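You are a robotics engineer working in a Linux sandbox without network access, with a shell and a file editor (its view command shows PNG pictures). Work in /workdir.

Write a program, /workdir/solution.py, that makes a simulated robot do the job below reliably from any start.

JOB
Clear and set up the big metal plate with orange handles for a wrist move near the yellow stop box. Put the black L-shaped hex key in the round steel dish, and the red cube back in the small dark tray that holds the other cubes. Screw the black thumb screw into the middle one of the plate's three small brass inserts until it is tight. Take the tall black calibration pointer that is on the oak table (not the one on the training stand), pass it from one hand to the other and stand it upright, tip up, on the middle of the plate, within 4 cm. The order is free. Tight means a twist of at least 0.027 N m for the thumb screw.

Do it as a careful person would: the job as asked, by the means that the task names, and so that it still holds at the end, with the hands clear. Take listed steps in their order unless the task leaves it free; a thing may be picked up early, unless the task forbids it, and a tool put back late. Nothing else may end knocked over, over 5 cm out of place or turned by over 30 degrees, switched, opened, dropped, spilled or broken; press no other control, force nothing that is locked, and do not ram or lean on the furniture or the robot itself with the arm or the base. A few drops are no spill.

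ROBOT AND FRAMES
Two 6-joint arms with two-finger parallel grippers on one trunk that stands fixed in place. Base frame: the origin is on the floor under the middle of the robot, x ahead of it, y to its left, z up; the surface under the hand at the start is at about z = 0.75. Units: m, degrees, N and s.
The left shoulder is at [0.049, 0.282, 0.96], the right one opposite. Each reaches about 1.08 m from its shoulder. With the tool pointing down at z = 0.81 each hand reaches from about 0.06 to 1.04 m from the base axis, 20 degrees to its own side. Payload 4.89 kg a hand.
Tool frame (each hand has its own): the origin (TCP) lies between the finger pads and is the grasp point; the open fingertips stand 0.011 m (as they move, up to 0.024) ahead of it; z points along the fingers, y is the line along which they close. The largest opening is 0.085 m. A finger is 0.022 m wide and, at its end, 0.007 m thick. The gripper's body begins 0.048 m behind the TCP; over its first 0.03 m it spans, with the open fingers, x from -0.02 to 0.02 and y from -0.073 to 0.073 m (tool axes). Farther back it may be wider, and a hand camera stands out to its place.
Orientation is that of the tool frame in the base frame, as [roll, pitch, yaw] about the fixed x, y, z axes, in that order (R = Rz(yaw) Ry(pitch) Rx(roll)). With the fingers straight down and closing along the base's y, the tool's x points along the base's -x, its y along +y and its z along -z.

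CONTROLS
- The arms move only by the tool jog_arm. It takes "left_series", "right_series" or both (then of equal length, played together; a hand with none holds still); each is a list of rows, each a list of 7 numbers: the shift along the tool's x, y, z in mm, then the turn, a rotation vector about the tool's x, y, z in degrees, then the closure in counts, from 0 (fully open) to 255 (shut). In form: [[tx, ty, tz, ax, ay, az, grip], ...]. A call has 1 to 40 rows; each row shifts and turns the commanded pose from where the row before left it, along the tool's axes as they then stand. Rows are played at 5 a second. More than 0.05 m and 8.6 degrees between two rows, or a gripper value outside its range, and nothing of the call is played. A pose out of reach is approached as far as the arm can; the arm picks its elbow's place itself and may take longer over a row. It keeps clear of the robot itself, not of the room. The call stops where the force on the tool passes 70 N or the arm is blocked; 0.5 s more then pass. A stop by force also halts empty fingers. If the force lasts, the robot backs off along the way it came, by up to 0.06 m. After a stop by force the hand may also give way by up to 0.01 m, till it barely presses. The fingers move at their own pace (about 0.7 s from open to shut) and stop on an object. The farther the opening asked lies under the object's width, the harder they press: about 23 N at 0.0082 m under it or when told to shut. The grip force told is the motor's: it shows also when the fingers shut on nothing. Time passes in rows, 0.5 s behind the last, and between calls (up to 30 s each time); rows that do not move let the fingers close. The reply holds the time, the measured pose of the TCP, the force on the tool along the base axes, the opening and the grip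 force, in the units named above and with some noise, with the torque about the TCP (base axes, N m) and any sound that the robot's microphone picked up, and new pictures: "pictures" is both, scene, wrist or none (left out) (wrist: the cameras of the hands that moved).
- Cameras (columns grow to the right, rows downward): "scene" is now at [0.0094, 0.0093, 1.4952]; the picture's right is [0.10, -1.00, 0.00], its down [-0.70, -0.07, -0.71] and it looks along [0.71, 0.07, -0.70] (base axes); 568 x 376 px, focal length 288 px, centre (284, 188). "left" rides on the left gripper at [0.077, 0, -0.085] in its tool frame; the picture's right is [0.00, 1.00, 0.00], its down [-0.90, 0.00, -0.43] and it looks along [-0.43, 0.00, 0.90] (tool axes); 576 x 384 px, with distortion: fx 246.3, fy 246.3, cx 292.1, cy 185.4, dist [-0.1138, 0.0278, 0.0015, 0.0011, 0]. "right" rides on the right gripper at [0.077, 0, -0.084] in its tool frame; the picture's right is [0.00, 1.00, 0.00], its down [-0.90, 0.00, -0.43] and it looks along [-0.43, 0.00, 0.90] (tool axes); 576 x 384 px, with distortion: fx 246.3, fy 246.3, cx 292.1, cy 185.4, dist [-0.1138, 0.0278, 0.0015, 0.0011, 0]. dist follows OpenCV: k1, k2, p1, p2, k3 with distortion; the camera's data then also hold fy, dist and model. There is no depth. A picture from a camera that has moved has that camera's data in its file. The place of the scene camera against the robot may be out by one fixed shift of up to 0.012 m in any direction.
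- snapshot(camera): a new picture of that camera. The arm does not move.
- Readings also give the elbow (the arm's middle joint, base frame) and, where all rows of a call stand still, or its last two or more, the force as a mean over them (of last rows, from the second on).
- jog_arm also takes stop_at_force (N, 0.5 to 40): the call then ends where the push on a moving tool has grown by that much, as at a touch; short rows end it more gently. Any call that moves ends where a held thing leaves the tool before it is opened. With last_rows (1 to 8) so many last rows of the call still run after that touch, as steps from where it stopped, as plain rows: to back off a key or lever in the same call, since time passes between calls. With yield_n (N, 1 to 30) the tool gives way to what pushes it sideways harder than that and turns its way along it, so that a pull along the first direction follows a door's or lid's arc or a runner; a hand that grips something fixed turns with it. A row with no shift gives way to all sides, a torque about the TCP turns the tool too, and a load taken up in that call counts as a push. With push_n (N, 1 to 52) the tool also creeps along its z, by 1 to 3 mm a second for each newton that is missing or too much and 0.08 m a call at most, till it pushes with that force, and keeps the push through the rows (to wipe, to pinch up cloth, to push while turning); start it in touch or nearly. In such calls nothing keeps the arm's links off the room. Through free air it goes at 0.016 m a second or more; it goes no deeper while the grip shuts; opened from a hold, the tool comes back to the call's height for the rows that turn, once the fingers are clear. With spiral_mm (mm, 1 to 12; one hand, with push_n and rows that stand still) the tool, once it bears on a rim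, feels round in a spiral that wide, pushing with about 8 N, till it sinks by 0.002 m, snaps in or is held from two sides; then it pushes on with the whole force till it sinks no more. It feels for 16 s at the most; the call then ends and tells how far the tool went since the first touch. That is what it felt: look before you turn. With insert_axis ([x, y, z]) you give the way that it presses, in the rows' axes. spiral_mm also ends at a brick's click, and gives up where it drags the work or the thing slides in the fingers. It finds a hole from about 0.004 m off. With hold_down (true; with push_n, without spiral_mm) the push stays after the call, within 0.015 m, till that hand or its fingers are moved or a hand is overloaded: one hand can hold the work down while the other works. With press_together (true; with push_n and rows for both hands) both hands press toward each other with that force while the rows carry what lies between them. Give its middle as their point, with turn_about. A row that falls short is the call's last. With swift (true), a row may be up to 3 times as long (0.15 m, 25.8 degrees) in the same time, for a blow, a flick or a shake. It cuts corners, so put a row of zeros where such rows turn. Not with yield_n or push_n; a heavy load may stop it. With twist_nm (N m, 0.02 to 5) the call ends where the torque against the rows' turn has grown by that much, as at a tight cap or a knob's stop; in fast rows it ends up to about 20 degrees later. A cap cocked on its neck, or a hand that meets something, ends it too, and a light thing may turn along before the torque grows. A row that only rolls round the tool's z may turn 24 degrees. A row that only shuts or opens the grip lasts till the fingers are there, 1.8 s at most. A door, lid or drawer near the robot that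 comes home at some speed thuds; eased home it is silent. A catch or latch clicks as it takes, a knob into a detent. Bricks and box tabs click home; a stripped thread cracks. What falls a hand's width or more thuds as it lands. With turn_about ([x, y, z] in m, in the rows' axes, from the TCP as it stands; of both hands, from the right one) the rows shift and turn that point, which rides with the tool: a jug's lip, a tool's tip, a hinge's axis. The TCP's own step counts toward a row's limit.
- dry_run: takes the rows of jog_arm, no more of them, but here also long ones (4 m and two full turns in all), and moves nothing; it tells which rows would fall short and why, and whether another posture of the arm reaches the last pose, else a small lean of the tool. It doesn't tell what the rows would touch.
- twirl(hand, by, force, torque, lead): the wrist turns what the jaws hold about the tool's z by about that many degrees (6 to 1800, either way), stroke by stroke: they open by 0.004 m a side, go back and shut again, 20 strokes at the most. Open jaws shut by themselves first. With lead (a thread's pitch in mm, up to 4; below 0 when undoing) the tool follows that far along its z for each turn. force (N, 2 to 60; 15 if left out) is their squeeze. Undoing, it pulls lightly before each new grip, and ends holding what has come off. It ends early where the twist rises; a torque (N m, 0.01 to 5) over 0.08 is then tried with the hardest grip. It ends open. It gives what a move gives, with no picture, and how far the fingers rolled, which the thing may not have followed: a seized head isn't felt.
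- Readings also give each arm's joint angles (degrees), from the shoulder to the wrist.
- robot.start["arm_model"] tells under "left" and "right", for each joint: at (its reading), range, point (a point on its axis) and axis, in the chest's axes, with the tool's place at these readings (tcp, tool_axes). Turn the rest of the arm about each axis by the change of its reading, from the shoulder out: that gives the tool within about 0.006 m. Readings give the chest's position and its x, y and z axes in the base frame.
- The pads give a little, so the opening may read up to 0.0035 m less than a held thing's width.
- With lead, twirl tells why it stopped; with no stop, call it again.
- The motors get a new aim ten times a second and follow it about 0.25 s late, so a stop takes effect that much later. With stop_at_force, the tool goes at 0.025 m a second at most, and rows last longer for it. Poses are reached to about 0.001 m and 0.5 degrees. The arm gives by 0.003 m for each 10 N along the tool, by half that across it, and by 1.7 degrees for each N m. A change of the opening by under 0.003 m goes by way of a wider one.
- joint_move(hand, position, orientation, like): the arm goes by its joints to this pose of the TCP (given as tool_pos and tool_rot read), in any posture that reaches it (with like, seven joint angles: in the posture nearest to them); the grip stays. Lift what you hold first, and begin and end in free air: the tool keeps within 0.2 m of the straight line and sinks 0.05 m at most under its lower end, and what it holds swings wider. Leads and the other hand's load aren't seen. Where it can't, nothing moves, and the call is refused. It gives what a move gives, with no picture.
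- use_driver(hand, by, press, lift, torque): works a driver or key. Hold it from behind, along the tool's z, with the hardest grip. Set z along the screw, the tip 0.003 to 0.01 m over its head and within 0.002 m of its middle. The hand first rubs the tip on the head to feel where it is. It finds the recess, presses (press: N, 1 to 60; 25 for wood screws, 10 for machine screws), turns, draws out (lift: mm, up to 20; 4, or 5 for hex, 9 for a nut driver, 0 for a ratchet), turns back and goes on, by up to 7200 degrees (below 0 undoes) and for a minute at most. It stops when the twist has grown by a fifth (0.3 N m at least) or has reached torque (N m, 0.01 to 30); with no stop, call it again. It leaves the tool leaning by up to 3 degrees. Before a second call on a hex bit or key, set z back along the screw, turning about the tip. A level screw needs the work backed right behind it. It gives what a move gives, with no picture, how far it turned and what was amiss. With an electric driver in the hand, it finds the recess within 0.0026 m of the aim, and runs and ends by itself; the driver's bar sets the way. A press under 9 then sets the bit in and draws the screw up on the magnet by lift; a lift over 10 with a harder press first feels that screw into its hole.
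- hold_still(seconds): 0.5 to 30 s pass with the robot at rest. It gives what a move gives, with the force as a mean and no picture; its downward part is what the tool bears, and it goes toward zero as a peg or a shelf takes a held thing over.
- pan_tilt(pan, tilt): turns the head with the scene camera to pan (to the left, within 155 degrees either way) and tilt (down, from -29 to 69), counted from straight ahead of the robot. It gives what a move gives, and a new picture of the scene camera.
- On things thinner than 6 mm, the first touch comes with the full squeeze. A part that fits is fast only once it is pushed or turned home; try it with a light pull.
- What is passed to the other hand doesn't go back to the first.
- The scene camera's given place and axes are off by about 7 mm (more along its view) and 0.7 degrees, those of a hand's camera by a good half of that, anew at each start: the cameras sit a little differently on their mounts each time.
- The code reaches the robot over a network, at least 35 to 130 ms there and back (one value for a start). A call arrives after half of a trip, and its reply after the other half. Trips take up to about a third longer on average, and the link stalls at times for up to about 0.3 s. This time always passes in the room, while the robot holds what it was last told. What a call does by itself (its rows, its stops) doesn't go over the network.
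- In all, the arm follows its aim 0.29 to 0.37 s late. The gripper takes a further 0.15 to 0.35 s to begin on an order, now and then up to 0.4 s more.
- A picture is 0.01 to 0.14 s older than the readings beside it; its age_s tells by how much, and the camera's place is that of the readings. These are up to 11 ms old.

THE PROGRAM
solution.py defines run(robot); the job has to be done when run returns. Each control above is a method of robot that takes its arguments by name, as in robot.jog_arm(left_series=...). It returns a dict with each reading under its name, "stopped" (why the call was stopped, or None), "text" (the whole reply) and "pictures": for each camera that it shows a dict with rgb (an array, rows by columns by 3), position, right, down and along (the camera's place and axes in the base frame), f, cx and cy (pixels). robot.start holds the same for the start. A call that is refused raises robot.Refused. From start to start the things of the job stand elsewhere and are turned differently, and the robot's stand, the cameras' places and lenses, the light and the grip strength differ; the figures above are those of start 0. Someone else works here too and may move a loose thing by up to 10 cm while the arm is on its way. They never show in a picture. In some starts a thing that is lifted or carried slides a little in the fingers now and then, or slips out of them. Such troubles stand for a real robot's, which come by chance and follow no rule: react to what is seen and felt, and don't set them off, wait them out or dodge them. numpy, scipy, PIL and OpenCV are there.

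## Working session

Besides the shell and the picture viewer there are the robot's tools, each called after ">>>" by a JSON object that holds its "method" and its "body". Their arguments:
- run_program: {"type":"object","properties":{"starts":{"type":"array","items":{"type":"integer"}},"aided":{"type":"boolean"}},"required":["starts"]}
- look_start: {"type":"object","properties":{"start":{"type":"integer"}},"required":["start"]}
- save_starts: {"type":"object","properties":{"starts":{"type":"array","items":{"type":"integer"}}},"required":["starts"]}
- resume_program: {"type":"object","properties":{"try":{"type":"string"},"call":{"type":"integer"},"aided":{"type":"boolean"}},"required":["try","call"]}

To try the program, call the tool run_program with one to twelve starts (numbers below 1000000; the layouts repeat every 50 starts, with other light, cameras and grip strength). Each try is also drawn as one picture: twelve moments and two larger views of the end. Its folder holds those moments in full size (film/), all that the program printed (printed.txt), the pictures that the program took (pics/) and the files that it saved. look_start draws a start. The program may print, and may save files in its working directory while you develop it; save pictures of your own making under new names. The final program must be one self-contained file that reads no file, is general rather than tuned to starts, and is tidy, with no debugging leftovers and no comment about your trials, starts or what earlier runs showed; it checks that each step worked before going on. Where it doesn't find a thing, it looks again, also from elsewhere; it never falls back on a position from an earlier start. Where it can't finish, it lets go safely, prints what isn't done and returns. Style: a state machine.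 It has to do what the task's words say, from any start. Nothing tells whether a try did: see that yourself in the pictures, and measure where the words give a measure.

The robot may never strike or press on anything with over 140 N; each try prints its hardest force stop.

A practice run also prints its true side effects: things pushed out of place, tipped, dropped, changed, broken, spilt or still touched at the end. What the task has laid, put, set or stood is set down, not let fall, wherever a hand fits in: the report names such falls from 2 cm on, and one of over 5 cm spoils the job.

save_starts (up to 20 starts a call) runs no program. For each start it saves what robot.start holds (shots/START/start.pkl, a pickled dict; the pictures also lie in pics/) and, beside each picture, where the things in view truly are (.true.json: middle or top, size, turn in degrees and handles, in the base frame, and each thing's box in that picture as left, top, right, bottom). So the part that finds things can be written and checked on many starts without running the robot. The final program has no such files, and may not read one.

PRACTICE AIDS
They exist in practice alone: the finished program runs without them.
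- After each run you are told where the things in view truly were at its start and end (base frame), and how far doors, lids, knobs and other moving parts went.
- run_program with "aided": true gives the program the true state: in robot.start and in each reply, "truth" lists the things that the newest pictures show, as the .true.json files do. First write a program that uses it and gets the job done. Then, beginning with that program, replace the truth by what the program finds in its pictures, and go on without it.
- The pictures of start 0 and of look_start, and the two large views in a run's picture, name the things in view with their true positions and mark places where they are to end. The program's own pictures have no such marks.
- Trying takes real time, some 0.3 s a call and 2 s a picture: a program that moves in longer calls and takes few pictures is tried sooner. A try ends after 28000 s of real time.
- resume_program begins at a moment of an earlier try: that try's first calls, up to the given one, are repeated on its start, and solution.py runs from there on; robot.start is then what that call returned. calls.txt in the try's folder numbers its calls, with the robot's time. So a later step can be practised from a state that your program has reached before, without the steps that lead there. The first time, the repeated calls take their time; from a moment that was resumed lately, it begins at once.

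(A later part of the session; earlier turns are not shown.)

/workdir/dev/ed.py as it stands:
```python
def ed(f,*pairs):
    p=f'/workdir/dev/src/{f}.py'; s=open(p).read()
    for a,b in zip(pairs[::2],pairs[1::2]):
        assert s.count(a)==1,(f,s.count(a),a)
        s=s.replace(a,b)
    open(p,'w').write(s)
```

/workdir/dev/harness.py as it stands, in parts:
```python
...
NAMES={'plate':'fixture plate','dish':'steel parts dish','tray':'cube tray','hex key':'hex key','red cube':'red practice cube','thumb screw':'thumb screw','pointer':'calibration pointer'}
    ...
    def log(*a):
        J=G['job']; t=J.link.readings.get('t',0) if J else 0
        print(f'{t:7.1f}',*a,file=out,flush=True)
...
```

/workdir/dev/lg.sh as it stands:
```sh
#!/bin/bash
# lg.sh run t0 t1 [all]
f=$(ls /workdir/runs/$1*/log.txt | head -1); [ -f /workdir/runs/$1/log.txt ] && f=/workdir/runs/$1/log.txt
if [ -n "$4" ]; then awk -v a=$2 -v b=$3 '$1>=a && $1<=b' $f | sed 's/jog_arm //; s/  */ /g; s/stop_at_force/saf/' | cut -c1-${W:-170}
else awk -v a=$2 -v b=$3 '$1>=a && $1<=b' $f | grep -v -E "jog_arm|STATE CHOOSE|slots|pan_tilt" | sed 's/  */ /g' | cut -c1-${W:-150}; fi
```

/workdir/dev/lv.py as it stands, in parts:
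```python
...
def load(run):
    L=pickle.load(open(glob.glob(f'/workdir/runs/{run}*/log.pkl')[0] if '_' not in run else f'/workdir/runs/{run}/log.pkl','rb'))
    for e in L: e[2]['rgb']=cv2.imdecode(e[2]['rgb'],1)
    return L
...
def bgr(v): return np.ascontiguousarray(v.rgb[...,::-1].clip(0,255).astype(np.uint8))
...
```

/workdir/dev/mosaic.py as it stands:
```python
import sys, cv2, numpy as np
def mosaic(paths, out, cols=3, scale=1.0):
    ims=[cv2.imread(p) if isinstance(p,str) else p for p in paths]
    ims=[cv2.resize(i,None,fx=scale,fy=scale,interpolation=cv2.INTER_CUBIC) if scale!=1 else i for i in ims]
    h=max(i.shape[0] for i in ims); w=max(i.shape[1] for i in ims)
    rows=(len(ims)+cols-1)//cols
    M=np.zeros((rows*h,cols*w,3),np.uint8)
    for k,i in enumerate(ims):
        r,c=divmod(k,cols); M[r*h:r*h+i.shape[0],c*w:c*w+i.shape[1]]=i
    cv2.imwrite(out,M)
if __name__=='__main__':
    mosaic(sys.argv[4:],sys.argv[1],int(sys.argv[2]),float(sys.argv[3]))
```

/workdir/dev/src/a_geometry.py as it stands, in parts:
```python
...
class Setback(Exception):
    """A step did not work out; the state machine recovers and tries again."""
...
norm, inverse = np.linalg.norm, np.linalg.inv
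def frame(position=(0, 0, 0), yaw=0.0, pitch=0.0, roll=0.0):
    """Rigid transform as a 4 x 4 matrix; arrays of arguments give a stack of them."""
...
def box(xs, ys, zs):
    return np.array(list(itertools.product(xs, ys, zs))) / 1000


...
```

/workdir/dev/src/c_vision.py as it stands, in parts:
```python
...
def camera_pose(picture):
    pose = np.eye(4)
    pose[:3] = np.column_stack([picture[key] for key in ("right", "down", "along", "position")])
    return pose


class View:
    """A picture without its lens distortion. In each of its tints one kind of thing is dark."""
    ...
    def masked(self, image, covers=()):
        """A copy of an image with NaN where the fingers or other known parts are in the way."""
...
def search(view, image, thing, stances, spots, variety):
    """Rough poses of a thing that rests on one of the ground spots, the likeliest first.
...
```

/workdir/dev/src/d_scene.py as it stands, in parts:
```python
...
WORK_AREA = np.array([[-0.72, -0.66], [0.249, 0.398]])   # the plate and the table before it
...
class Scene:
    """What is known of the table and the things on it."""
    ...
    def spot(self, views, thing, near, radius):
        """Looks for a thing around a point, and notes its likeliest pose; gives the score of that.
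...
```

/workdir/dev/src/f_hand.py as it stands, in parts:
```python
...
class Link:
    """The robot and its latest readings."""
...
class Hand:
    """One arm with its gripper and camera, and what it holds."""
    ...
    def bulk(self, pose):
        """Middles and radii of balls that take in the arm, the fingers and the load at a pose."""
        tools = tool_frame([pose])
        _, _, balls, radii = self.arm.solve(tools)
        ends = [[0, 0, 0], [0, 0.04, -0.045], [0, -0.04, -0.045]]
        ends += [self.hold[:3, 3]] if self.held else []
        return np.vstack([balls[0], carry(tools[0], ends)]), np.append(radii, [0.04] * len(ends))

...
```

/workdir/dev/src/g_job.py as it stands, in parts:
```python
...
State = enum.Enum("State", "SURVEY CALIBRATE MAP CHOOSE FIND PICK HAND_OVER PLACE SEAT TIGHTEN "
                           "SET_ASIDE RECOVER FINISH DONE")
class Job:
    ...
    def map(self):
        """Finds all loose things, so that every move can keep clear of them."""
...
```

```bash
cd /workdir; t=$(grep -m1 "STATE PICK pointer" runs/018_start62/log.txt | awk '{print $1}'); dev/lg.sh 018_start62 $t $(python3 -c "print($t+62)") all | cut -c1-140 | tail -32; for s in 60 61 63 64 65; do echo == $s; dev/lg.sh 018_start$s 100 9999 | grep -E "INDUCED|STATE (PICK|SET_AS|HAND)|SETBACK|tip_is|spot[23]|inspect" | cut -c1-112; done
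```

```text
 140.0 track pointer OK 0.73 at [0.446 0.0089 0.8185] yaw 21 upright err [ 1. -0.1 0.5] pic#25 cpu 0.0
 141.2 l 2 [ 0.4456 0.0079 0.7898 -58.8364 -54.9002] w 0.0403 F [0.5, -0.6, 0.3] 
 142.3 l 2 [ 0.4462 0.0086 0.7907 -58.8364 -54.9002] w 0.0403 F [-0.5, -0.8, -0.1] 
 143.5 l 2 [ 0.4462 0.0087 0.7896 -58.8364 -54.9002] w 0.0403 F [0.0, -0.6, 0.8] 
 144.8 l 1 [ 0.4462 0.0087 0.7897 -58.8364 -54.9002] w 0.0171 F [-0.5, -0.4, -0.8] 
 146.2 l 1 [ 0.4463 0.0087 0.7897 -58.8364 -54.9002] w 0.0141 F [-0.3, -0.5, -0.2] 
 147.5 l 1 [ 0.4463 0.0087 0.7897 -58.8364 -54.9002] w 0.0141 F [0.1, 0.1, -0.2] 
 149.0 l 4 [ 0.4461 0.0088 0.8053 -58.8364 -54.9002] w 0.0141 F [0.7, -0.3, -1.1] 
 150.3 l 3 [ 0.4458 0.0081 0.8455 -58.8364 -54.9002] w 0.0141 F [0.2, 0.9, -1.7] 
 150.3 STATE HAND_OVER pointer
 150.3 INDUCED DROP pointer [ 0.4129 0.0026 0.8597 34.382 -54.9278]
 155.1 l 19 [ 0.4133 0.0017 0.8603 34.5183 -54.8 ] w 0.0141 F [-0.1, -0.5, -0.4] 
 157.0 l 3 [ 0.4133 0.0017 0.8602 34.5183 -54.8 ] w 0.0554 F [0.2, 0.6, 0.6] 
 159.6 l 5 [ 0.4134 0.0017 0.8602 34.5183 -54.8 ] w 0.0 F [-0.3, 0.8, -0.1] 
 161.1 l 1 [ 0.4133 0.0017 0.8602 34.5183 -54.8 ] w 0.0403 F [0.2, -0.4, 0.2] 
 163.7 hold_still r 0 {'seconds': 2} [ 0.379 -0.52 1.1005 -0.0998 0.1 ] w 0.0851 F [-0.1, -0.6, 0.1] 
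 163.7 SETBACK hand_over the pointer slipped out of the left hand
 163.7 STATE RECOVER pointer
 163.7 STATE FIND pointer
 166.9 l 12 [ 0.447 0.0296 1.029 40.1003 -0.1 ] w 0.0851 F [0.0, 0.0, 0.6] 
 167.8 l 1 [ 0.447 0.0297 1.0288 40.1003 -0.1 ] w 0.0851 F [-0.3, 0.6, -1.6] pic#26 
 167.8 spot pointer NO 0.28 at [0.4132 0.0017 0.8185] yaw 0 upright err [-502.8 -15.3 801.5] pic#26 cpu 0.3
 169.8 l 4 [ 0.4469 0.0296 1.0306 40.1003 -0.1 ] w 0.0851 F [-0.1, -0.3, -0.1] 
 170.7 l 1 [ 0.4469 0.0296 1.0305 40.1003 -0.1 ] w 0.0851 F [-0.2, 0.2, -0.3] pic#27 
 170.7 spot pointer NO 0.28 true [0.916 0.017 0.017] pic#27 cpu 0.6
 174.9 l 14 [0.3785 0.5192 1.1 0.1995 0.3 ] w 0.0851 F [0.9, -0.8, -0.4] 
 176.0 pan_tilt r 0 {'pan': 0, 'tilt': 50} [ 0.379 -0.52 1.1005 -0.0998 0.1 ] w 0.0851 F [0.9, 0.2, -0.1] pic#28 
 176.0 spot pointer OK 0.55 at [0.2319 0.3881 0.7668] yaw -142 lying err [-684.1 371.1 749.8] pic#28 cpu 0.9
 179.3 l 8 [ 0.3071 0.3505 0.94 -15.5254 -14.7 ] w 0.0851 F [0.5, 0.3, 0.2] 
 180.3 l 1 [ 0.3072 0.3505 0.9401 -15.5254 -14.7 ] w 0.0851 F [0.0, -0.4, -0.3] pic#29 
 180.3 spot pointer NO 0.29 at [0.2319 0.3881 0.7668] yaw -142 lying err [-684.1 371.1 749.8] pic#29 cpu 0.4
 183.2 l 8 [ 0.3793 0.5199 1.0996 -0.0007 0.2 ] w 0.0851 F [-0.1, 0.2, 0.1] 
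== 60
 106.4 spot3 thumb screw OK 0.92 at [0.4503 0.1198 0.7643] yaw 7 upright err [ 0.3 -0.2 0.3] pic#16 cpu 0.6
 114.5 spot2 red cube OK 0.80 at [0.8498 0.0896 0.7968] yaw 1 upright err [-0.2 -0.4 -0.2] pic#19 cpu 0.2
 123.8 STATE PICK pointer
 154.0 STATE HAND_OVER pointer
 154.0 INDUCED DROP pointer [ 0.3677 0.1518 0.8594 12.9292 -55.0688]
 169.9 inspect pointer 0.19 held_at [-0.0007 0.0006 0.0395] axis [0.002 0. 1. ] at [0.4004 0.2402 0.8892] yaw 13
 179.1 STATE PICK pointer
 201.3 STATE HAND_OVER pointer
 201.3 INDUCED DROP pointer [ 0.4 0.2403 0.8594 84.9992 -55.0003]
 212.3 SETBACK hand_over the pointer slipped out of the left hand
 220.3 STATE PICK pointer
 250.7 STATE SET_ASIDE pointer
 276.4 STATE PICK pointer
 307.3 STATE HAND_OVER pointer
 318.1 inspect pointer 0.79 held_at [-0.0001 -0.0004 0.0411] axis [-0.0027 -0.0053 1. ] at [ 0.5594 -0.0809 0.88
 388.9 spot3 thumb screw OK 0.91 at [0.4498 0.1202 0.7643] yaw -0 upright err [-0.2 0.2 0.3] pic#42 cpu 0.6
 388.9 STATE PICK thumb screw
 416.8 INDUCED DROP thumb screw [ 0.622 0.0628 0.8757 -36.7526 -0.0619]
 428.1 SETBACK seat the thumb screw slipped out of the left hand
 437.7 spot3 thumb screw OK 0.93 at [0.6231 0.0548 0.7615] yaw -89 lying err [ 0.1 0.8 -0.5] pic#48 cpu 0.4
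 437.7 STATE PICK thumb screw
 458.3 STATE SET_ASIDE thumb screw
 484.6 spot3 thumb screw OK 1.01 at [0.564 0.0091 0.7615] yaw -89 lying err [-0. 1.1 -0.5] pic#54 cpu 0.6
 484.6 STATE PICK thumb screw
 514.9 INDUCED DROP thumb screw [ 0.6744 0.0174 0.8715 157.029 -31.9311]
 527.4 SETBACK seat the thumb screw slipped out of the right hand
 541.1 spot3 thumb screw OK 0.98 at [0.5667 0.0024 0.7615] yaw 8 lying err [-1.3 0.4 -0.5] pic#61 cpu 0.7
 541.1 STATE PICK thumb screw
 608.0 tip_is_caught -> True
== 61
 104.3 spot3 thumb screw OK 0.95 at [0.3999 0.0704 0.7642] yaw 7 upright err [-0.1 0.4 0.2] pic#16 cpu 0.8
 112.6 spot2 red cube OK 0.79 at [0.8 0.0396 0.7967] yaw -0 upright err [ 0. -0.4 -0.3] pic#19 cpu 0.2
 120.7 STATE PICK pointer
 147.6 STATE HAND_OVER pointer
 158.2 inspect pointer 0.75 held_at [-0.0003 -0.0006 0.0384] axis [0.0003 0.0028 1. ] at [ 0.4807 -0.0001 0.8895
 184.7 INDUCED DROP pointer [ 0.581 0.0098 0.9359 -107.3326 41.9581]
 195.7 SETBACK place the pointer slipped out of the left hand
 206.0 spot3 pointer OK 0.88 at [0.6329 0.0201 0.7988] yaw 14 lying PROPPED err [1.9 0.1 1.8] pic#27 cpu 2.0
 206.0 STATE PICK pointer
 216.5 SETBACK pick the pointer is no longer where it was
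 231.6 spot3 pointer OK 0.87 at [0.6073 0.0864 0.7902] yaw 30 lying PROPPED err [0.3 1.4 1.2] pic#33 cpu 2.3
 231.6 STATE PICK pointer
 246.2 SETBACK pick the fingers met something on the way to the pointer
 257.7 spot3 pointer OK 0.85 at [0.6069 0.0856 0.7893] yaw 30 lying PROPPED err [-0.1 0.6 0.3] pic#38 cpu 2.1
 257.7 STATE PICK pointer
 285.2 STATE SET_ASIDE pointer
 316.1 spot3 thumb screw OK 0.97 at [0.3995 0.0703 0.7642] yaw -3 upright err [-0.5 0.3 0.2] pic#45 cpu 0.8
 316.1 STATE PICK thumb screw
 338.7 INDUCED DROP thumb screw [ 0.5946 0.0051 0.8754 -39.1142 -0.1398]
 350.6 SETBACK seat the thumb screw slipped out of the left hand
 362.8 spot3 thumb screw OK 0.95 at [ 0.5514 -0.108 0.7589] yaw -115 leaning err [ 0.4 1. -0.1] pic#52 cpu 0.6
 362.8 STATE PICK thumb screw
 390.3 INDUCED DROP thumb screw [ 0.619 -0.0656 0.8753 62.9861 8.0888]
 401.0 SETBACK seat the thumb screw slipped out of the right hand
 410.5 spot3 thumb screw OK 0.94 at [ 0.621 -0.0642 0.7962] yaw 177 head down err [-0. -0.2 0.2] pic#58 cpu 0.4
 410.5 STATE PICK thumb screw
 434.1 STATE SET_ASIDE thumb screw
 463.4 spot3 thumb screw OK 0.96 at [ 0.7178 -0.0445 0.7934] yaw -1 lying err [-0.2 0.5 -0.6] pic#64 cpu 0.5
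 463.4 STATE PICK thumb screw
 483.6 STATE SET_ASIDE thumb screw
 507.2 spot3 thumb screw OK 0.97 at [ 0.7203 -0.0443 0.7934] yaw -47 lying err [-0.7 0.7 -0.6] pic#70 cpu 0.6
 507.2 STATE PICK thumb screw
 556.8 tip_is_caught -> True
 572.0 spot3 pointer OK 0.92 at [0.5165 0.082 0.7665] yaw 89 lying err [-0.5 1. -0.5] pic#76 cpu 0.7
 572.0 STATE PICK pointer
 601.9 INDUCED DROP pointer [ 0.5904 0.066 0.8916 125.8119 -23.4126]
 614.0 SETBACK place the pointer slipped out of the left hand
 620.9 STATE PICK pointer
== 63
 101.8 spot3 thumb screw OK 0.93 at [0.4494 0.1201 0.7641] yaw 1 upright err [-0.6 0.1 0.1] pic#16 cpu 0.6
 114.3 STATE PICK pointer
 143.2 STATE HAND_OVER pointer
 152.7 inspect pointer 0.89 held_at [-0. 0.0006 0.0366] axis [ 0.0004 -0.0044 1. ] at [0.4806 0.0004 0.8915] yaw
 176.6 INDUCED DROP pointer [ 0.6751 0.041 0.9323 65.4424 41.9877]
 188.8 SETBACK place the pointer slipped out of the right hand
 192.6 STATE PICK pointer
 212.8 INDUCED DROP pointer [ 0.6971 0.0434 0.9368 41.3921 41.99 ]
 223.9 SETBACK place the pointer slipped out of the right hand
 227.5 STATE PICK pointer
 287.3 spot3 thumb screw OK 0.91 at [0.4495 0.1199 0.7641] yaw 3 upright err [-0.5 -0.1 0.1] pic#35 cpu 0.7
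 287.3 STATE PICK thumb screw
 315.8 INDUCED DROP thumb screw [ 0.6207 0.0628 0.8739 -38.8157 -0.3055]
 326.6 SETBACK seat the thumb screw slipped out of the left hand
 338.4 spot3 thumb screw OK 0.87 at [ 0.5649 -0.0041 0.7641] yaw 179 head down err [-0.1 0.9 0.1] pic#42 cpu 0.5
 338.4 STATE PICK thumb screw
 361.4 STATE SET_ASIDE thumb screw
 388.8 spot3 thumb screw OK 1.01 at [ 0.5565 -0. 0.7613] yaw 1 lying err [-0.5 -0. -0.7] pic#48 cpu 0.7
 388.8 STATE PICK thumb screw
 410.1 INDUCED DROP thumb screw [ 0.6565 0.0156 0.8709 0.0419 17.3356]
 421.0 SETBACK seat the thumb screw slipped out of the left hand
 443.8 spot3 thumb screw OK 0.88 at [ 0.524 -0.0489 0.7613] yaw 33 lying err [-1. 0.1 -0.7] pic#57 cpu 0.5
 443.8 STATE PICK thumb screw
 506.8 tip_is_caught -> True
== 64
 135.9 spot3 thumb screw OK 0.96 at [0.4495 0.1199 0.7646] yaw -4 upright err [-0.5 -0.1 0.6] pic#23 cpu 0.7
 244.3 STATE PICK pointer
 273.3 STATE HAND_OVER pointer
 273.3 INDUCED DROP pointer [ 0.3982 0.0054 0.8601 61.4071 -55.0938]
 286.7 inspect pointer 0.31 held_at [-0.0001 -0.0001 0.0399] axis [-0. -0. 1.] at [0.3996 0.0007 0.8886] yaw -17
 296.1 STATE PICK pointer
 321.4 STATE HAND_OVER pointer
 329.9 inspect pointer 0.33 held_at [-0.0005 0.0004 0.0393] axis [-0.0022 0.0027 1. ] at [0.4002 0.0001 0.8895] 
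 338.5 STATE PICK pointer
 364.9 STATE HAND_OVER pointer
 372.2 inspect pointer 0.76 held_at [ 0.0011 -0.0001 0.0378] axis [-0.0126 0.0015 0.9999] at [0.3999 0.0002 0.89
 397.5 INDUCED DROP pointer [ 0.6588 0.0469 0.9371 54.6907 42.0153]
 410.9 SETBACK place the pointer slipped out of the right hand
 418.1 STATE PICK pointer
 492.7 spot3 thumb screw OK 0.96 at [0.4494 0.1197 0.7646] yaw 4 upright err [-0.6 -0.3 0.6] pic#68 cpu 0.6
 492.7 STATE PICK thumb screw
 523.2 INDUCED DROP thumb screw [ 0.6743 0.0449 0.8753 -38.1481 -0.0802]
 534.6 SETBACK seat the thumb screw slipped out of the left hand
 543.9 spot3 thumb screw OK 0.89 at [0.6795 0.069 0.7938] yaw -103 lying err [-0.5 1. -0.2] pic#74 cpu 0.6
 543.9 STATE PICK thumb screw
 571.5 INDUCED DROP thumb screw [ 0.6788 0.0462 0.8716 -95.6653 -26. ]
 582.0 SETBACK seat the thumb screw slipped out of the left hand
 594.8 spot3 thumb screw OK 0.93 at [ 0.6622 -0.0197 0.7938] yaw 77 lying err [ 0.2 0.3 -0.2] pic#81 cpu 0.8
 594.8 STATE PICK thumb screw
 661.1 tip_is_caught -> True
== 65
 104.8 spot3 thumb screw OK 0.99 at [0.4499 0.02 0.7646] yaw -1 upright err [-0.1 0. 0.6] pic#16 cpu 0.6
 113.1 spot2 red cube OK 0.82 at [ 0.8503 -0.0105 0.7971] yaw 0 upright err [ 0.3 -0.5 0.1] pic#19 cpu 0.2
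 121.9 STATE PICK pointer
 149.0 STATE HAND_OVER pointer
 156.6 inspect pointer 0.75 held_at [-0.0005 -0.0008 0.0383] axis [-0.0019 0.0024 1. ] at [ 0.4009 -0.161 0.8905
 180.7 INDUCED DROP pointer [ 0.6877 -0.0762 0.9348 -84.3305 41.8653]
 193.7 SETBACK place the pointer slipped out of the left hand
 198.1 STATE PICK pointer
 221.3 INDUCED DROP pointer [ 0.7094 -0.0691 0.9373 -34.8513 42.01 ]
 232.4 SETBACK place the pointer slipped out of the left hand
 237.4 STATE PICK pointer
 298.9 spot3 thumb screw OK 0.98 at [0.4501 0.0201 0.7646] yaw 3 upright err [0.1 0.1 0.6] pic#36 cpu 0.6
 298.9 STATE PICK thumb screw
 324.1 INDUCED DROP thumb screw [ 0.6616 -0.0508 0.8747 -38.1979 -0.1519]
 335.5 SETBACK seat the thumb screw slipped out of the left hand
 345.0 spot3 thumb screw OK 0.98 at [ 0.6681 -0.0426 0.7966] yaw 180 head down err [0.1 0.4 0.6] pic#42 cpu 0.6
 345.0 STATE PICK thumb screw
 373.1 STATE SET_ASIDE thumb screw
 403.8 spot3 thumb screw OK 0.98 at [ 0.5074 -0.0162 0.7594] yaw -145 leaning err [ 0.4 -0.2 0.4] pic#48 cpu 0.6
 403.8 STATE PICK thumb screw
 426.1 INDUCED DROP thumb screw [ 0.629 -0.0465 0.8745 60.4396 -3.4877]
 437.0 SETBACK seat the thumb screw slipped out of the right hand
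 446.7 spot3 thumb screw OK 0.95 at [ 0.6409 -0.0286 0.7646] yaw -175 head down err [-0.1 0.4 0.6] pic#54 cpu 0.
 446.7 STATE PICK thumb screw
 470.4 STATE SET_ASIDE thumb screw
 500.2 spot3 thumb screw OK 1.01 at [ 0.5728 -0.0404 0.7618] yaw 87 lying err [-0.2 -0.4 -0.2] pic#60 cpu 0.5
 500.2 STATE PICK thumb screw
 552.3 tip_is_caught -> True
```

```bash
cd /workdir; dev/lg.sh 018_start64 80 244 | cut -c1-112 | head -40; dev/lg.sh 018_start64 317 340 all | cut -c1-150; cd dev; grep inspect ../runs/018_start64/log.txt | cut -c1-200 | sed 's/.*err//'; python3 lv.py 018_start64 3 0.75 "hand_over"
```

```text
 85.3 spot pointer OK 0.99 at [0.3718 0.0854 0.8186] yaw 55 upright err [-0.2 0.4 0.6] pic#13 cpu 0.6
 89.8 spot dish OK 0.96 at [ 0.37 -0.1835 0.7501] yaw 3 upright err [ -0. 0.5 -20.9] pic#14 cpu 0.0
 95.0 spot tray OK 0.97 at [0.5617 0.2854 0.7581] yaw -0 upright err [-0.3 0.4 0.1] pic#15 cpu 0.2
 101.0 spot thumb screw NO 0.29 true None pic#16 cpu 0.3
 103.8 spot thumb screw OK 0.43 true None pic#17 cpu 0.6
 108.2 spot thumb screw NO 0.41 at [ 0.4325 -0.1917 0.7733] yaw -41 leaning err [ -17.5 -311.7 9.3] pic#18 cpu 0
 112.7 spot thumb screw OK 0.78 true None pic#19 cpu 0.9
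 116.6 spot thumb screw NO 0.31 true None pic#20 cpu 0.3
 119.8 spot thumb screw NO 0.42 true None pic#21 cpu 0.4
 123.5 spot thumb screw OK 0.97 at [0.4503 0.1209 0.7646] yaw -3 upright err [0.3 0.9 0.6] pic#22 cpu 0.4
 127.6 spot thumb screw OK 0.99 at [0.4496 0.1198 0.7646] yaw -3 upright err [-0.4 -0.2 0.6] pic#23 cpu 0.2
 135.9 spot3 thumb screw OK 0.96 at [0.4495 0.1199 0.7646] yaw -4 upright err [-0.5 -0.1 0.6] pic#23 cpu 0.7
 142.0 spot red cube OK 0.90 at [0.8501 0.0904 0.7971] yaw 1 upright err [0.1 0.4 0.1] pic#26 cpu 0.1
 150.8 spot hex key NO 0.36 at [0.2268 0.3932 0.7526] yaw -139 flipped err [-643.2 473.2 -31.4] pic#27 cpu 0.9
 154.8 spot hex key NO 0.41 true [ 0.87 -0.08 0.784] pic#28 cpu 0.7
 159.0 spot hex key OK 0.51 at [ 0.2774 -0.4408 0.7526] yaw -50 flipped err [-592.6 -360.8 -31.4] pic#29 cpu 1.3
 163.3 spot hex key OK 0.42 true None pic#30 cpu 0.6
 167.7 spot hex key NO 0.30 at [ 0.2312 -0.3226 0.7526] yaw 90 upright err [-638.8 -242.6 -31.4] pic#31 cpu 0.5
 171.2 spot hex key OK 0.51 true None pic#32 cpu 1.1
 175.2 spot hex key NO 0.35 true None pic#33 cpu 0.6
 179.2 spot hex key NO 0.36 true [ 0.87 -0.08 0.784] pic#34 cpu 1.2
 183.7 spot hex key OK 0.47 true None pic#35 cpu 0.7
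 187.3 spot hex key NO 0.32 true None pic#36 cpu 0.6
 195.6 spot hex key OK 0.51 true None pic#37 cpu 0.6
 199.4 spot hex key NO 0.38 true None pic#38 cpu 0.6
 203.8 spot hex key NO 0.31 true [ 0.87 -0.08 0.784] pic#39 cpu 0.6
 207.8 spot hex key NO 0.17 true [ 0.87 -0.08 0.784] pic#40 cpu 0.4
 211.9 spot hex key NO 0.35 true [ 0.87 -0.08 0.784] pic#41 cpu 0.7
 222.3 spot hex key OK 0.46 at [ 0.4086 -0.1474 0.7666] yaw 114 upright err [-461.4 -67.4 -17.4] pic#42 cpu 0.5
 226.5 spot hex key NO 0.36 at [ 0.4086 -0.1474 0.7666] yaw 114 upright err [-461.4 -67.4 -17.4] pic#43 cpu 0.7
 231.5 spot hex key NO 0.29 true [ 0.87 -0.08 0.784] pic#44 cpu 0.3
 235.2 spot hex key OK 0.95 at [ 0.871 -0.0808 0.7846] yaw -90 upright err [ 1. -0.8 0.6] pic#45 cpu 0.7
 238.8 spot hex key OK 0.95 at [ 0.8703 -0.0808 0.7846] yaw -91 upright err [ 0.3 -0.8 0.6] pic#46 cpu 0.6
 238.8 STATE FIND pointer
 317.3 l 1 [ 0.4 -0.002 0.7894 -32.7 -54.9 ] w 0.0143 F [-0.1, 0.1, 0.8] 
 318.6 l 1 [ 0.4 -0.002 0.7894 -32.7818 -54.9 ] w 0.0143 F [-0.3, -0.5, 0.8] 
 320.1 l 4 [ 0.399 -0.0029 0.8062 -32.7 -54.9 ] w 0.0143 F [0.8, 0.4, -0.6] 
 321.4 l 3 [ 0.3993 -0.0034 0.8464 -32.7 -54.9 ] w 0.0143 F [-0.6, -0.4, -0.9] 
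 321.4 STATE HAND_OVER pointer
 325.7 l 17 [ 0.3987 -0.0005 0.8608 69.7457 -55.0004] w 0.014 F [-1.1, -0.4, -0.9] 
 326.8 l 2 [ 0.3998 -0.0007 0.8604 69.6819 -55. ] w 0.014 F [-0.1, -0.4, 3.3] 
 327.9 l 2 [ 0.3999 -0.0007 0.8603 69.6819 -55. ] w 0.014 F [-0.9, -0.3, 6.8] 
 329.0 l 2 [ 0.4 -0.0007 0.8603 69.7638 -55.0002] w 0.014 F [-1.4, -0.5, 7.6] 
 329.9 l 1 [ 0.4 -0.0006 0.8603 69.7638 -55.0002] w 0.014 F [-1.5, -0.2, 7.4] pic#56 
 329.9 inspect pointer 0.33 held_at [-0.0005 0.0004 0.0393] axis [-0.0022 0.0027 1. ] at [0.4002 0.0001 0.8895] yaw 110 upright err [ 0.2 0.1 71.5]
 331.8 l 1 [ 0.4 -0.0006 0.8604 69.6638 -55.0002] w 0.0405 F [-0.6, -0.5, -0.2] 
 333.1 l 3 [ 0.409 0.0218 0.8776 69.7638 -55.0002] w 0.0405 F [0.2, 0.0, 0.4] 
 334.6 l 4 [ 0.4299 0.0833 0.9241 69.7454 -54.9004] w 0.0405 F [0.6, -0.2, 0.0] 
 334.6 STATE FIND pointer
 337.6 l 11 [ 0.4026 0.0451 1.1019 83.9998 0.1 ] w 0.085 F [-0.6, -0.2, 0.2] 
 338.5 l 1 [ 0.4027 0.0452 1.1017 83.9998 0.1 ] w 0.085 F [0.0, -0.5, -0.4] pic#57 
 338.5 spot pointer OK 0.99 at [ 0.4003 -0.0004 0.8186] yaw 16 upright err [ 0.3 -0.4 0.6] pic#57 cpu 0.3
 338.5 STATE PICK pointer
 [ 0.6  2.7 69.6]
 [ 0.2  0.1 71.5]
 [0.9 1.2 2.8]
```

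View /workdir/dev/m.png

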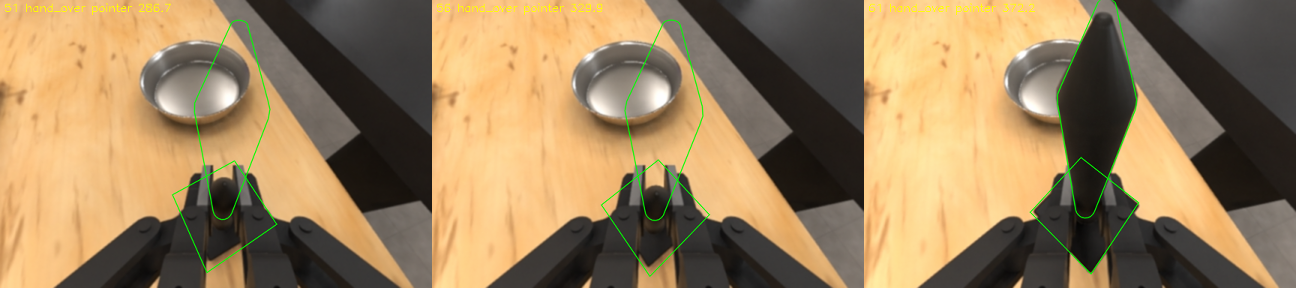

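```bash
cd /workdir/dev; python3 lv.py 018_start64 1 2 0; grep -m7 "spot" ../runs/018_start64/log.txt | sed 's/  */ /g' | cut -c1-130; cd ..; for f in runs/01[4-8]*/log.txt; do awk '/STATE MAP/{m=1} m&&/spot /&&/pic#0 /{ if ($0~/hex key|thumb/) {s=$0; sub(/.*err \[/,"",s); split(s,a," "); e=sqrt(a[1]*a[1]+a[2]*a[2]); printf "%s %s %.0f | ", $3,$6,e}}' $f; done; echo
```

```text
 7.6 spot plate OK 0.78 at [0.9211 0.0982 0.75 ] yaw -0 upright err [ 14.1 8.2 -35. ] pic#0 cpu 1.8
 76.4 spot tray OK 0.85 at [0.5598 0.2858 0.7581] yaw -180 upright err [-2.2 0.8 0.1] pic#12 cpu 0.3
 76.4 spot pointer OK 0.95 at [0.3688 0.0852 0.8186] yaw 56 upright err [-3.2 0.2 0.6] pic#12 cpu 1.2
 76.4 spot dish OK 0.89 at [ 0.3641 -0.1851 0.7501] yaw 3 upright err [ -5.9 -1.1 -20.9] pic#12 cpu 0.0
 76.4 spot red cube OK 0.83 at [0.8509 0.0901 0.7971] yaw 5 upright err [0.9 0.1 0.1] pic#12 cpu 0.5
 76.4 spot thumb screw OK 0.71 at [ 0.3042 -0.4566 0.7646] yaw -179 head down err [-145.8 -576.6 0.6] pic#12 cpu 1.0
 76.4 spot hex key OK 0.51 at [0.2268 0.3932 0.7526] yaw -139 flipped err [-643.2 473.2 -31.4] pic#12 cpu 1.2
```

View /workdir/dev/m.png

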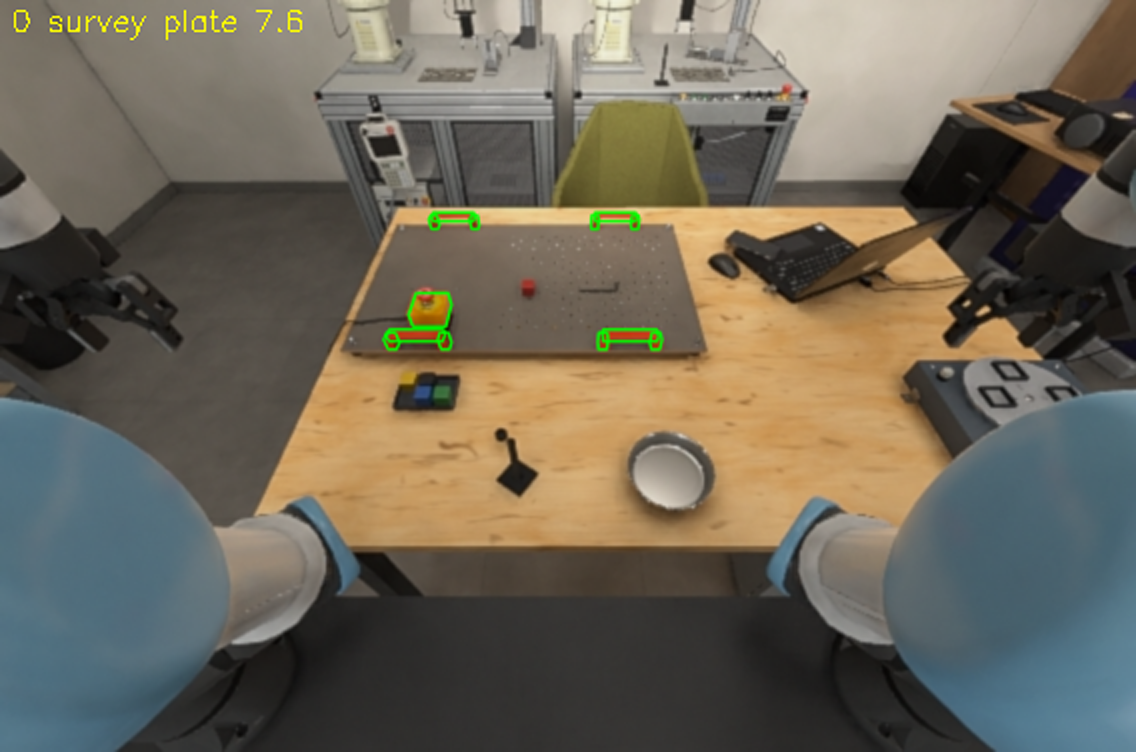

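```bash
cd /workdir/dev; cat > hv.py <<'EOF'
"""hit rate of the head view"""
import sv,re,os
from sv import *
exec(open('/workdir/dev/src/e_arm.py').read()); exec(open('/workdir/dev/src/f_hand.py').read())
from multiprocessing import Pool
start=pickle.load(open('/workdir/shots/0/start.pkl','rb'))
class R: pass
R.start=start; link=Link(R); hands=[Hand(link,None,s) for s in('left','right')]
def covers(size):
    return [middle+box(*[(-1,1)]*3)*1000*size*r for h in hands for middle,r in zip(*h.bulk(h.berth))]+[h.arm.base+box(*[(-65*size,65*size)]*3) for h in hands] if size else []
def one(run):
    L=pickle.load(open(f'/workdir/runs/{run}/log.pkl','rb')); e=L[0]; e[2]['rgb']=cv2.imdecode(e[2]['rgb'],1)
    txt=open(f'/workdir/runs/{run}/log.txt').read(); m=re.search(r'calibrated: plate \[([^\]]*)\] (\S+)',txt)
    plate=frame([float(x) for x in m[1].split()],float(m[2])); rough=e[3]['fits'][0][2]; out=[]
    for size,xmin in ((0,-.72),(0,-.66),(.8,-.66),(1,-.66)):
        WORK_AREA[0,0]=xmin
        S=Scene(); S.plate.pose=plate; v=View(e[2],plate@inverse(rough)@camera_pose(e[2]),covers(size)); s=''
        for t in (S.tray,S.pointer,S.dish,S.cube,S.screw,S.key):
            S.spot([v],t,S.plate.position,.8); tr=[x['centre'] for x in e[3]['truth'] if x['name']==NAMES[t.name]]
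            if t is S.screw and not tr: tr=[plate[:3,3]+[-.457,.03,0]]
            s+='?' if not tr else '0' if t.pose is None else '.' if norm((t.position-tr[0])[:2])<.04 else 'X'
        out.append(s)
        if run=='018_start64' and size==.8: im=bgr(v); im[np.isnan(v.masked(v.tints['dark']))]//=2; cv2.imwrite('/workdir/dev/m.png',im)
    return run,out
if __name__=='__main__':
    runs=sorted(os.path.basename(os.path.dirname(f)) for f in glob.glob('/workdir/runs/01[3-8]*/log.pkl'))
    for r,o in Pool(6).map(one,runs):
        if set(''.join(o))-{'.'}: print(r,*o)
    print(len(runs))
EOF
nproc; timeout 560 python3 hv.py
```

```text
2multiprocessing.pool.RemoteTraceback: 
"""
Traceback (most recent call last):
  File "/workdir/dev/hv.py", line 19, in one
    S.spot([v],t,S.plate.position,.8); tr=[x['centre'] for x in e[3]['truth'] if x['name']==NAMES[t.name]]
                                           ~^^^^^^^^^^
KeyError: 'centre'
"""

The above exception was the direct cause of the following exception:

Traceback (most recent call last):
  File "/workdir/dev/hv.py", line 27, in <module>
    for r,o in Pool(6).map(one,runs):
               ~~~~~~~~~~~^^^^^^^^^^
KeyError: 'centre'
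```

View /workdir/dev/m.png

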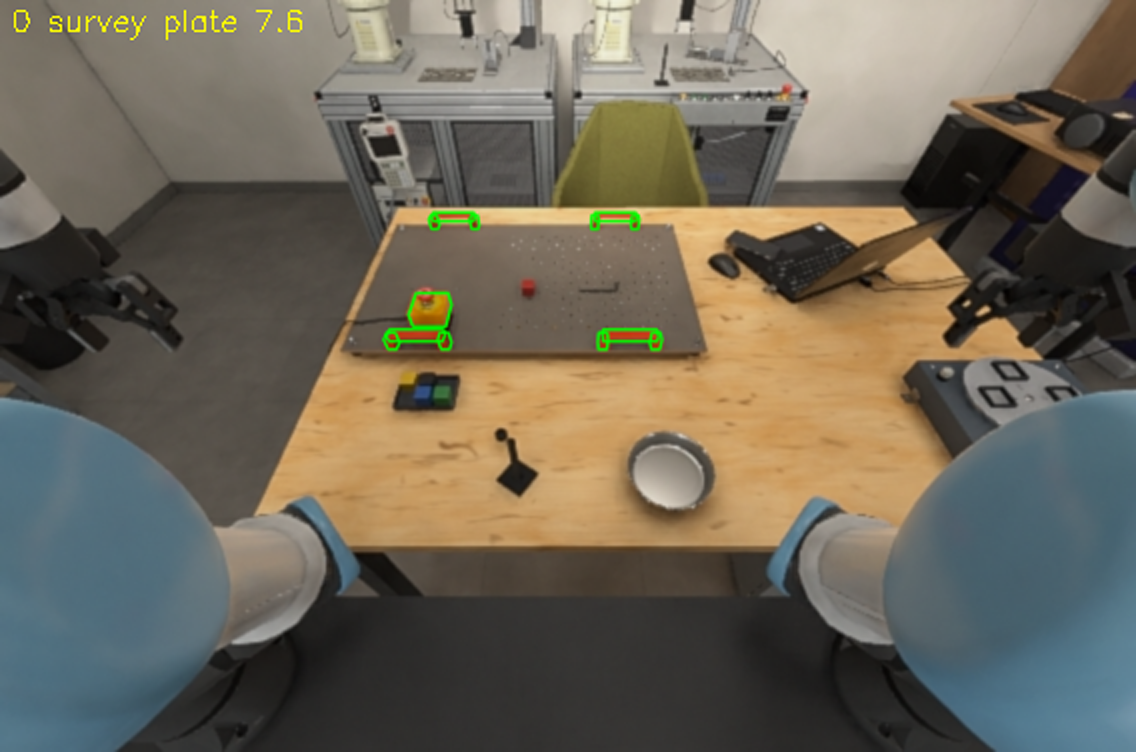

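```bash
cd /workdir/dev; sed -i "s/if x\['name'\]==NAMES\[t.name\]\]$/if x['name']==NAMES[t.name] and 'centre' in x]/; s/Pool(6)/Pool(2)/; s/((0,-.72),(0,-.66),(.8,-.66),(1,-.66))/((0,-.72),(0,-.66),(.8,-.66))/" hv.py; timeout 570 python3 hv.py
```

```text
013_start10 ?..... ?..... ?.....
013_start11 ?..... ?..... ?.....
013_start12 ?..... ?..... ?.....
013_start13 ?..... ?..... ?.....
013_start6 ?..... ?..... ?.....
013_start7 ?..... ?..... ?.....
013_start9 ?.?... ?.?... ?.?...
014_start10 ?..... ?..... ?.....
014_start14 ?.?.X. ?.?.X. ?.?.X.
014_start15 ?..... ?..... ?.....
014_start16 ?..... ?..... ?.....
014_start9 ?.?... ?.?... ?.?...
015_start17 ?.?... ?.?... ?.?...
015_start18 ?..... ?..... ?.....
015_start19 ?..... ?..... ?.....
015_start6 ?....X ?....X ?....X
016_start50 ?.?... ?.?... ?.?...
016_start51 ?.?... ?.?... ?.?...
016_start52 ?..... ?..... ?.....
016_start53 ?..... ?..... ?.....
016_start54 ?..... ?..... ?.....
016_start55 ?.?... ?.?... ?.?...
017_start50 ?.?... ?.?... ?.?...
017_start52 ?..... ?..... ?.....
017_start53 ?..... ?..... ?.....
017_start56 ?..... ?..... ?.....
017_start57 ?..... ?..... ?.....
018_start60 ?..... ?..... ?.....
018_start61 ?..... ?..... ?.....
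018_start62 ?..... ?....X ?....X
018_start63 ?..... ?..... ?.....
018_start64 ?.?.XX ?.?.XX ?.?.X.
018_start65 ?..... ?..... ?.....
36
```

```bash
cd /workdir/dev; python3 - <<'EOF'
from ed import ed
ed('g_job','''                return State.SEAT
            if stopped and''','''                raise Setback("the screw's thread has not caught")
            if stopped and''','for row, x in enumerate((-0.56, -0.34, -0.12, 0.1)):','for row, x in enumerate((-0.12, -0.34, -0.56, 0.1)):')
EOF
grep -h -i -E "crack|thud|click|sound" ../runs/015*/log.txt | cut -c1-200 | head -5; dev=1; ./lg.sh 015_start17 480 9999 all | grep -E "twirl|TEXT|resists|knob_h|comes_l|tip_is|STATE" | cut -c1-230 | head -30; awk 'length>100{n++} length>110{m++} END{print n,m}' src/*.py; python3 -c "import black" ; python3 -c "import pyflakes"; python3 -c "import pycodestyle"
```

```text
 480.0 twirl l 0 {'hand': 'left', 'by': 1500, 'lead': 0.7, 'torque': 0.06} [ 0.7293 -0.0232 0.8167 -175.3972 -0.2 ] w 0.0353 F [0.4, -0.2, 0.1] 
 480.0 TEXT ['t: 480.0', 'fingers rolled: 1030.0', 'strokes: 7']
 497.5 comes_loose -> False
 560.8 twirl l 0 {'hand': 'left', 'by': 1500, 'lead': 0.7, 'torque': 0.06} [ 0.7292 -0.0233 0.8144 -174.9028 0.4 ] w 0.0353 F [0.5, 0.3, 0.6] 
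 560.8 TEXT ['t: 560.8', 'fingers rolled: 1030.0', 'strokes: 7']
 630.7 twirl l 0 {'hand': 'left', 'by': 1500, 'lead': 0.7, 'torque': 0.06} [ 0.7292 -0.0232 0.8128 -174.9002 -0.1 ] w 0.0352 F [-0.3, 1.0, 0.1] 
 630.7 TEXT ['t: 630.7', 'fingers rolled: 1030.0', 'strokes: 7']
 662.3 twirl l 0 {'hand': 'left', 'by': 1500, 'lead': 0.7, 'torque': 0.06} [ 0.7291 -0.0233 0.8115 -35.7003 -0.1 ] w 0.0351 F [0.4, -0.3, -0.4] STOP the twist at the wris
 662.3 TEXT ['t: 662.3', 'fingers rolled: 159.0', 'strokes: 4', 'stopped: the twist at the wrist rose to the torque asked for']
 668.0 TEXT ['t: 668.0', "left joints allow a turn about the tool's z of: [150.0, -190.0]", 'stopped in row 3 (left hand): the torque grew by the amount asked; the comman
 670.4 resists_turning -> True
 680.9 knob_height -> 0.022112795188356626
 682.6 STATE CHOOSE thumb screw
 682.6 STATE FIND hex key
 689.5 STATE CHOOSE hex key
 689.5 STATE FIND red cube
 703.8 STATE CHOOSE red cube
 703.8 STATE FIND pointer
 709.0 STATE CHOOSE pointer
 709.0 STATE FINISH pointer
47 7Traceback (most recent call last):
  File "<string>", line 1, in <module>
    import black
ModuleNotFoundError: No module named 'black'
Traceback (most recent call last):
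  File "<string>", line 1, in <module>
    import pyflakes
ModuleNotFoundError: No module named 'pyflakes'
Traceback (most recent call last):
  File "<string>", line 1, in <module>
    import pycodestyle
ModuleNotFoundError: No module named 'pycodestyle'
```

```bash
cd /workdir/dev; for f in src/*.py; do awk -v f=$(basename $f .py) 'length>100{print f":"NR": "$0}' $f; done | cut -c1-190
```

```text
b_shapes:67:         pixels = view.project(carry(pose, heights * UP)[:, None] + offsets[..., None] * across / norm(across))
b_shapes:111:                     {"upright": (0, 0, turns(90, 10)), "lying": (100.5, 0, turns(360, 5))}, loose=True)
c_vision:92:             guesses += [(scores[i], stance, centres[i], frame(centres[i], yaw) @ frame(-anchor) @ rest)
c_vision:99:         if len(rivals) < variety + 4 and len(likeness) < variety and max(likeness, default=0) < 1.85:
c_vision:155:     each = [agreement[owners == owner].mean() for owner in set(owners) if (owners == owner).sum() > 7]
c_vision:188:         brass = ndimage.gaussian_filter(brass_map(view, spots + place * INSERT_SPACING * plate[:3, 1]), 1)
c_vision:217:     A sighting is (camera name, view, ring number, pixel). Gives each camera's correction, the middle
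c_vision:223:         return mounts, row + x[-5:-2] * [0.02, 0.02, 0.001], yaw + 3 * x[-2], INSERT_SPACING + x[-1] * 0.002
d_scene:15:         self.plate, self.dish, self.tray, self.key, self.cube, self.screw, self.pointer = self.things
d_scene:106:             rises = points[:, 2] - carry(thing.resting(stance), own)[:, 2] - self.ground(points)[:, 2].min()
d_scene:107:             if 0.008 < np.abs(rises).max() < 0.09 and -0.008 < points[:, 2].min() - self.table < 0.08:
d_scene:112:         pose, score = fit(self.sights([view], thing, thing.pose), thing, thing.pose, ON_GROUND, 0.004, 0.4)
e_arm:42:         count = int(np.ceil(max(norm(end[:3] - start[:3]) / stride, norm(end[3:] - start[3:]) / turn)))
e_arm:89:         """Gives the slack in the joints (as a length), the tool's roll, its yaw and balls of the arm.
f_hand:88:         makeshift(KEY_GRIP, dip=6, reach=8, point=(-19, 0, 3), headings=(90, 270), leans=(0, 15, 30),
f_hand:131:         self.goal, self.shunned = None, []         # where it last went, and where that led to trouble
f_hand:162:         Fingers and load may touch things up to a `floor`. Without one, the load needs room to slide.
f_hand:166:         points = carry(tools, np.vstack([FILLING @ part for part in finger_parts(opening or self.opening)]))
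f_hand:270:                 under = (tool_frame(steps(corners[1:-1], 0.02, 90)) @ self.hold)[:, :3, 3] * [1, 1, 0]
f_hand:296:         covers = [carry(self.tool, part) for part in finger_parts(self.reading("gripper_width")) + [PALM]]
f_hand:301:         """Notes how the load has slid and tilted between the fingers; tells whether that is clear."""
f_hand:325:         self.carrying_lean = np.degrees(np.arctan2(-top[0], -top[2])) - grip.tip * np.sign(self.pose[4])
f_hand:337:                 thing.pose = frame(self.scene.ground(thing.position)[0]) @ thing.resting(thing.stance)
g_job:29:             for turn, lean in itertools.product(range(-135, 136, 45), (0, 15, 30, 45, -15, -30, -45)):
g_job:69:                 pixel = find_ring(view, self.scene.insert + number * INSERT_SPACING * plate.pose[:3, 1])
g_job:81:         corrections, middle, yaw, errors = adjust(sightings, sides, self.scene.insert, heading(rough[:, 0]))
g_job:119:                     score = self.scene.spot(views + self.side_views(hand), thing, thing.position, 0.04)
g_job:193:         for self.thing in (scene.pointer, scene.dish, scene.tray, scene.screw, scene.cube, scene.key):
g_job:243:                    for spot in spots for turn in range(-60, 61, 20) for height in (0.07, 0.11, 0.15)]
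g_job:288:                 outward = np.sign(slot) * (0.003 * closing - 0.0015)   # leaves room for the inner finger
g_job:316:             hand.play([], rest=3, push_n=5, spiral_mm=spiral, insert_axis=(-hand.tool[2, :3]).tolist())
g_job:331:             stopped = self.link.call("twirl", hand=hand.side, by=1500, lead=THREAD_PITCH, torque=TWIRL_TORQUE)["stopped"]
g_job:339:             if stopped and self.resists_turning() and self.knob_height(ready) < SCREWED_IN_HEIGHT + 0.0025:
g_job:348:         spots = carry(self.scene.plate.pose, np.pad(grid(np.arange(-0.55, 0.1, 0.07), np.arange(-0.3, 0.35, 0.07)), ((0, 0), (0, 1))))
g_job:350:         options = [(0.2 * norm(spot[:2] - hand.pose[:2]) + 0.5 * norm(spot[:2] - [0.6, 0]), hand.resting(spot, yaw))
g_job:357:             return 2 * (self.plan_grip(hands, [grip for grip in grips if grip.cost < 1], landed) is None)
g_job:394:         print("Not done: " + ", ".join(thing.name for thing in self.todo) if self.todo else "All done.")
g_job:408:             return [self.receiver], [HIGH_GRIP, TOP_GRIP] if self.thing.stance == "upright" else grips
g_job:430:             return self.receiver and thing.stance == "upright" and scene.within(scene.plate, thing.position, 0.03)[0]
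g_job:439:                 tops = carry(home.pose, np.pad(TRAY_SLOTS, ((0, 0), (0, 1)), constant_values=TRAY_FLOOR + CUBE_SIDE))
g_job:440:                 self.slots = [(2 * colourfulness(view, top) + 0.5 * (slot[1] == 0), slot) for top, slot in zip(tops, TRAY_SLOTS)]
g_job:453:                                 + 0.0005 * abs(wrap(yaw - heading(reaches[0]))), (hand, grip, manner)))
g_job:460:             return squeeze(hand.room(poses + [raised(pose, LIFT)], posts, opening, floor, empty=True))
g_job:503:             poses = [pose, raised(pose, 0.025), raised(pose, LIFT), backed(pose, 0.05), backed(pose, HOVER)]
g_job:507:         options = [(cost + 0.0006 * abs(hand.unwound(pose)[3] - hand.pose[3]), pose) for cost, pose in options]
g_job:511:         """Carries the load over a pose and lowers it till it touches; gives how far above that is."""
g_job:557:         stopped = hand.play(steps([start, turned], 0.03, turn=1.2), twist_nm=FINAL_TORQUE)["stopped"]
```

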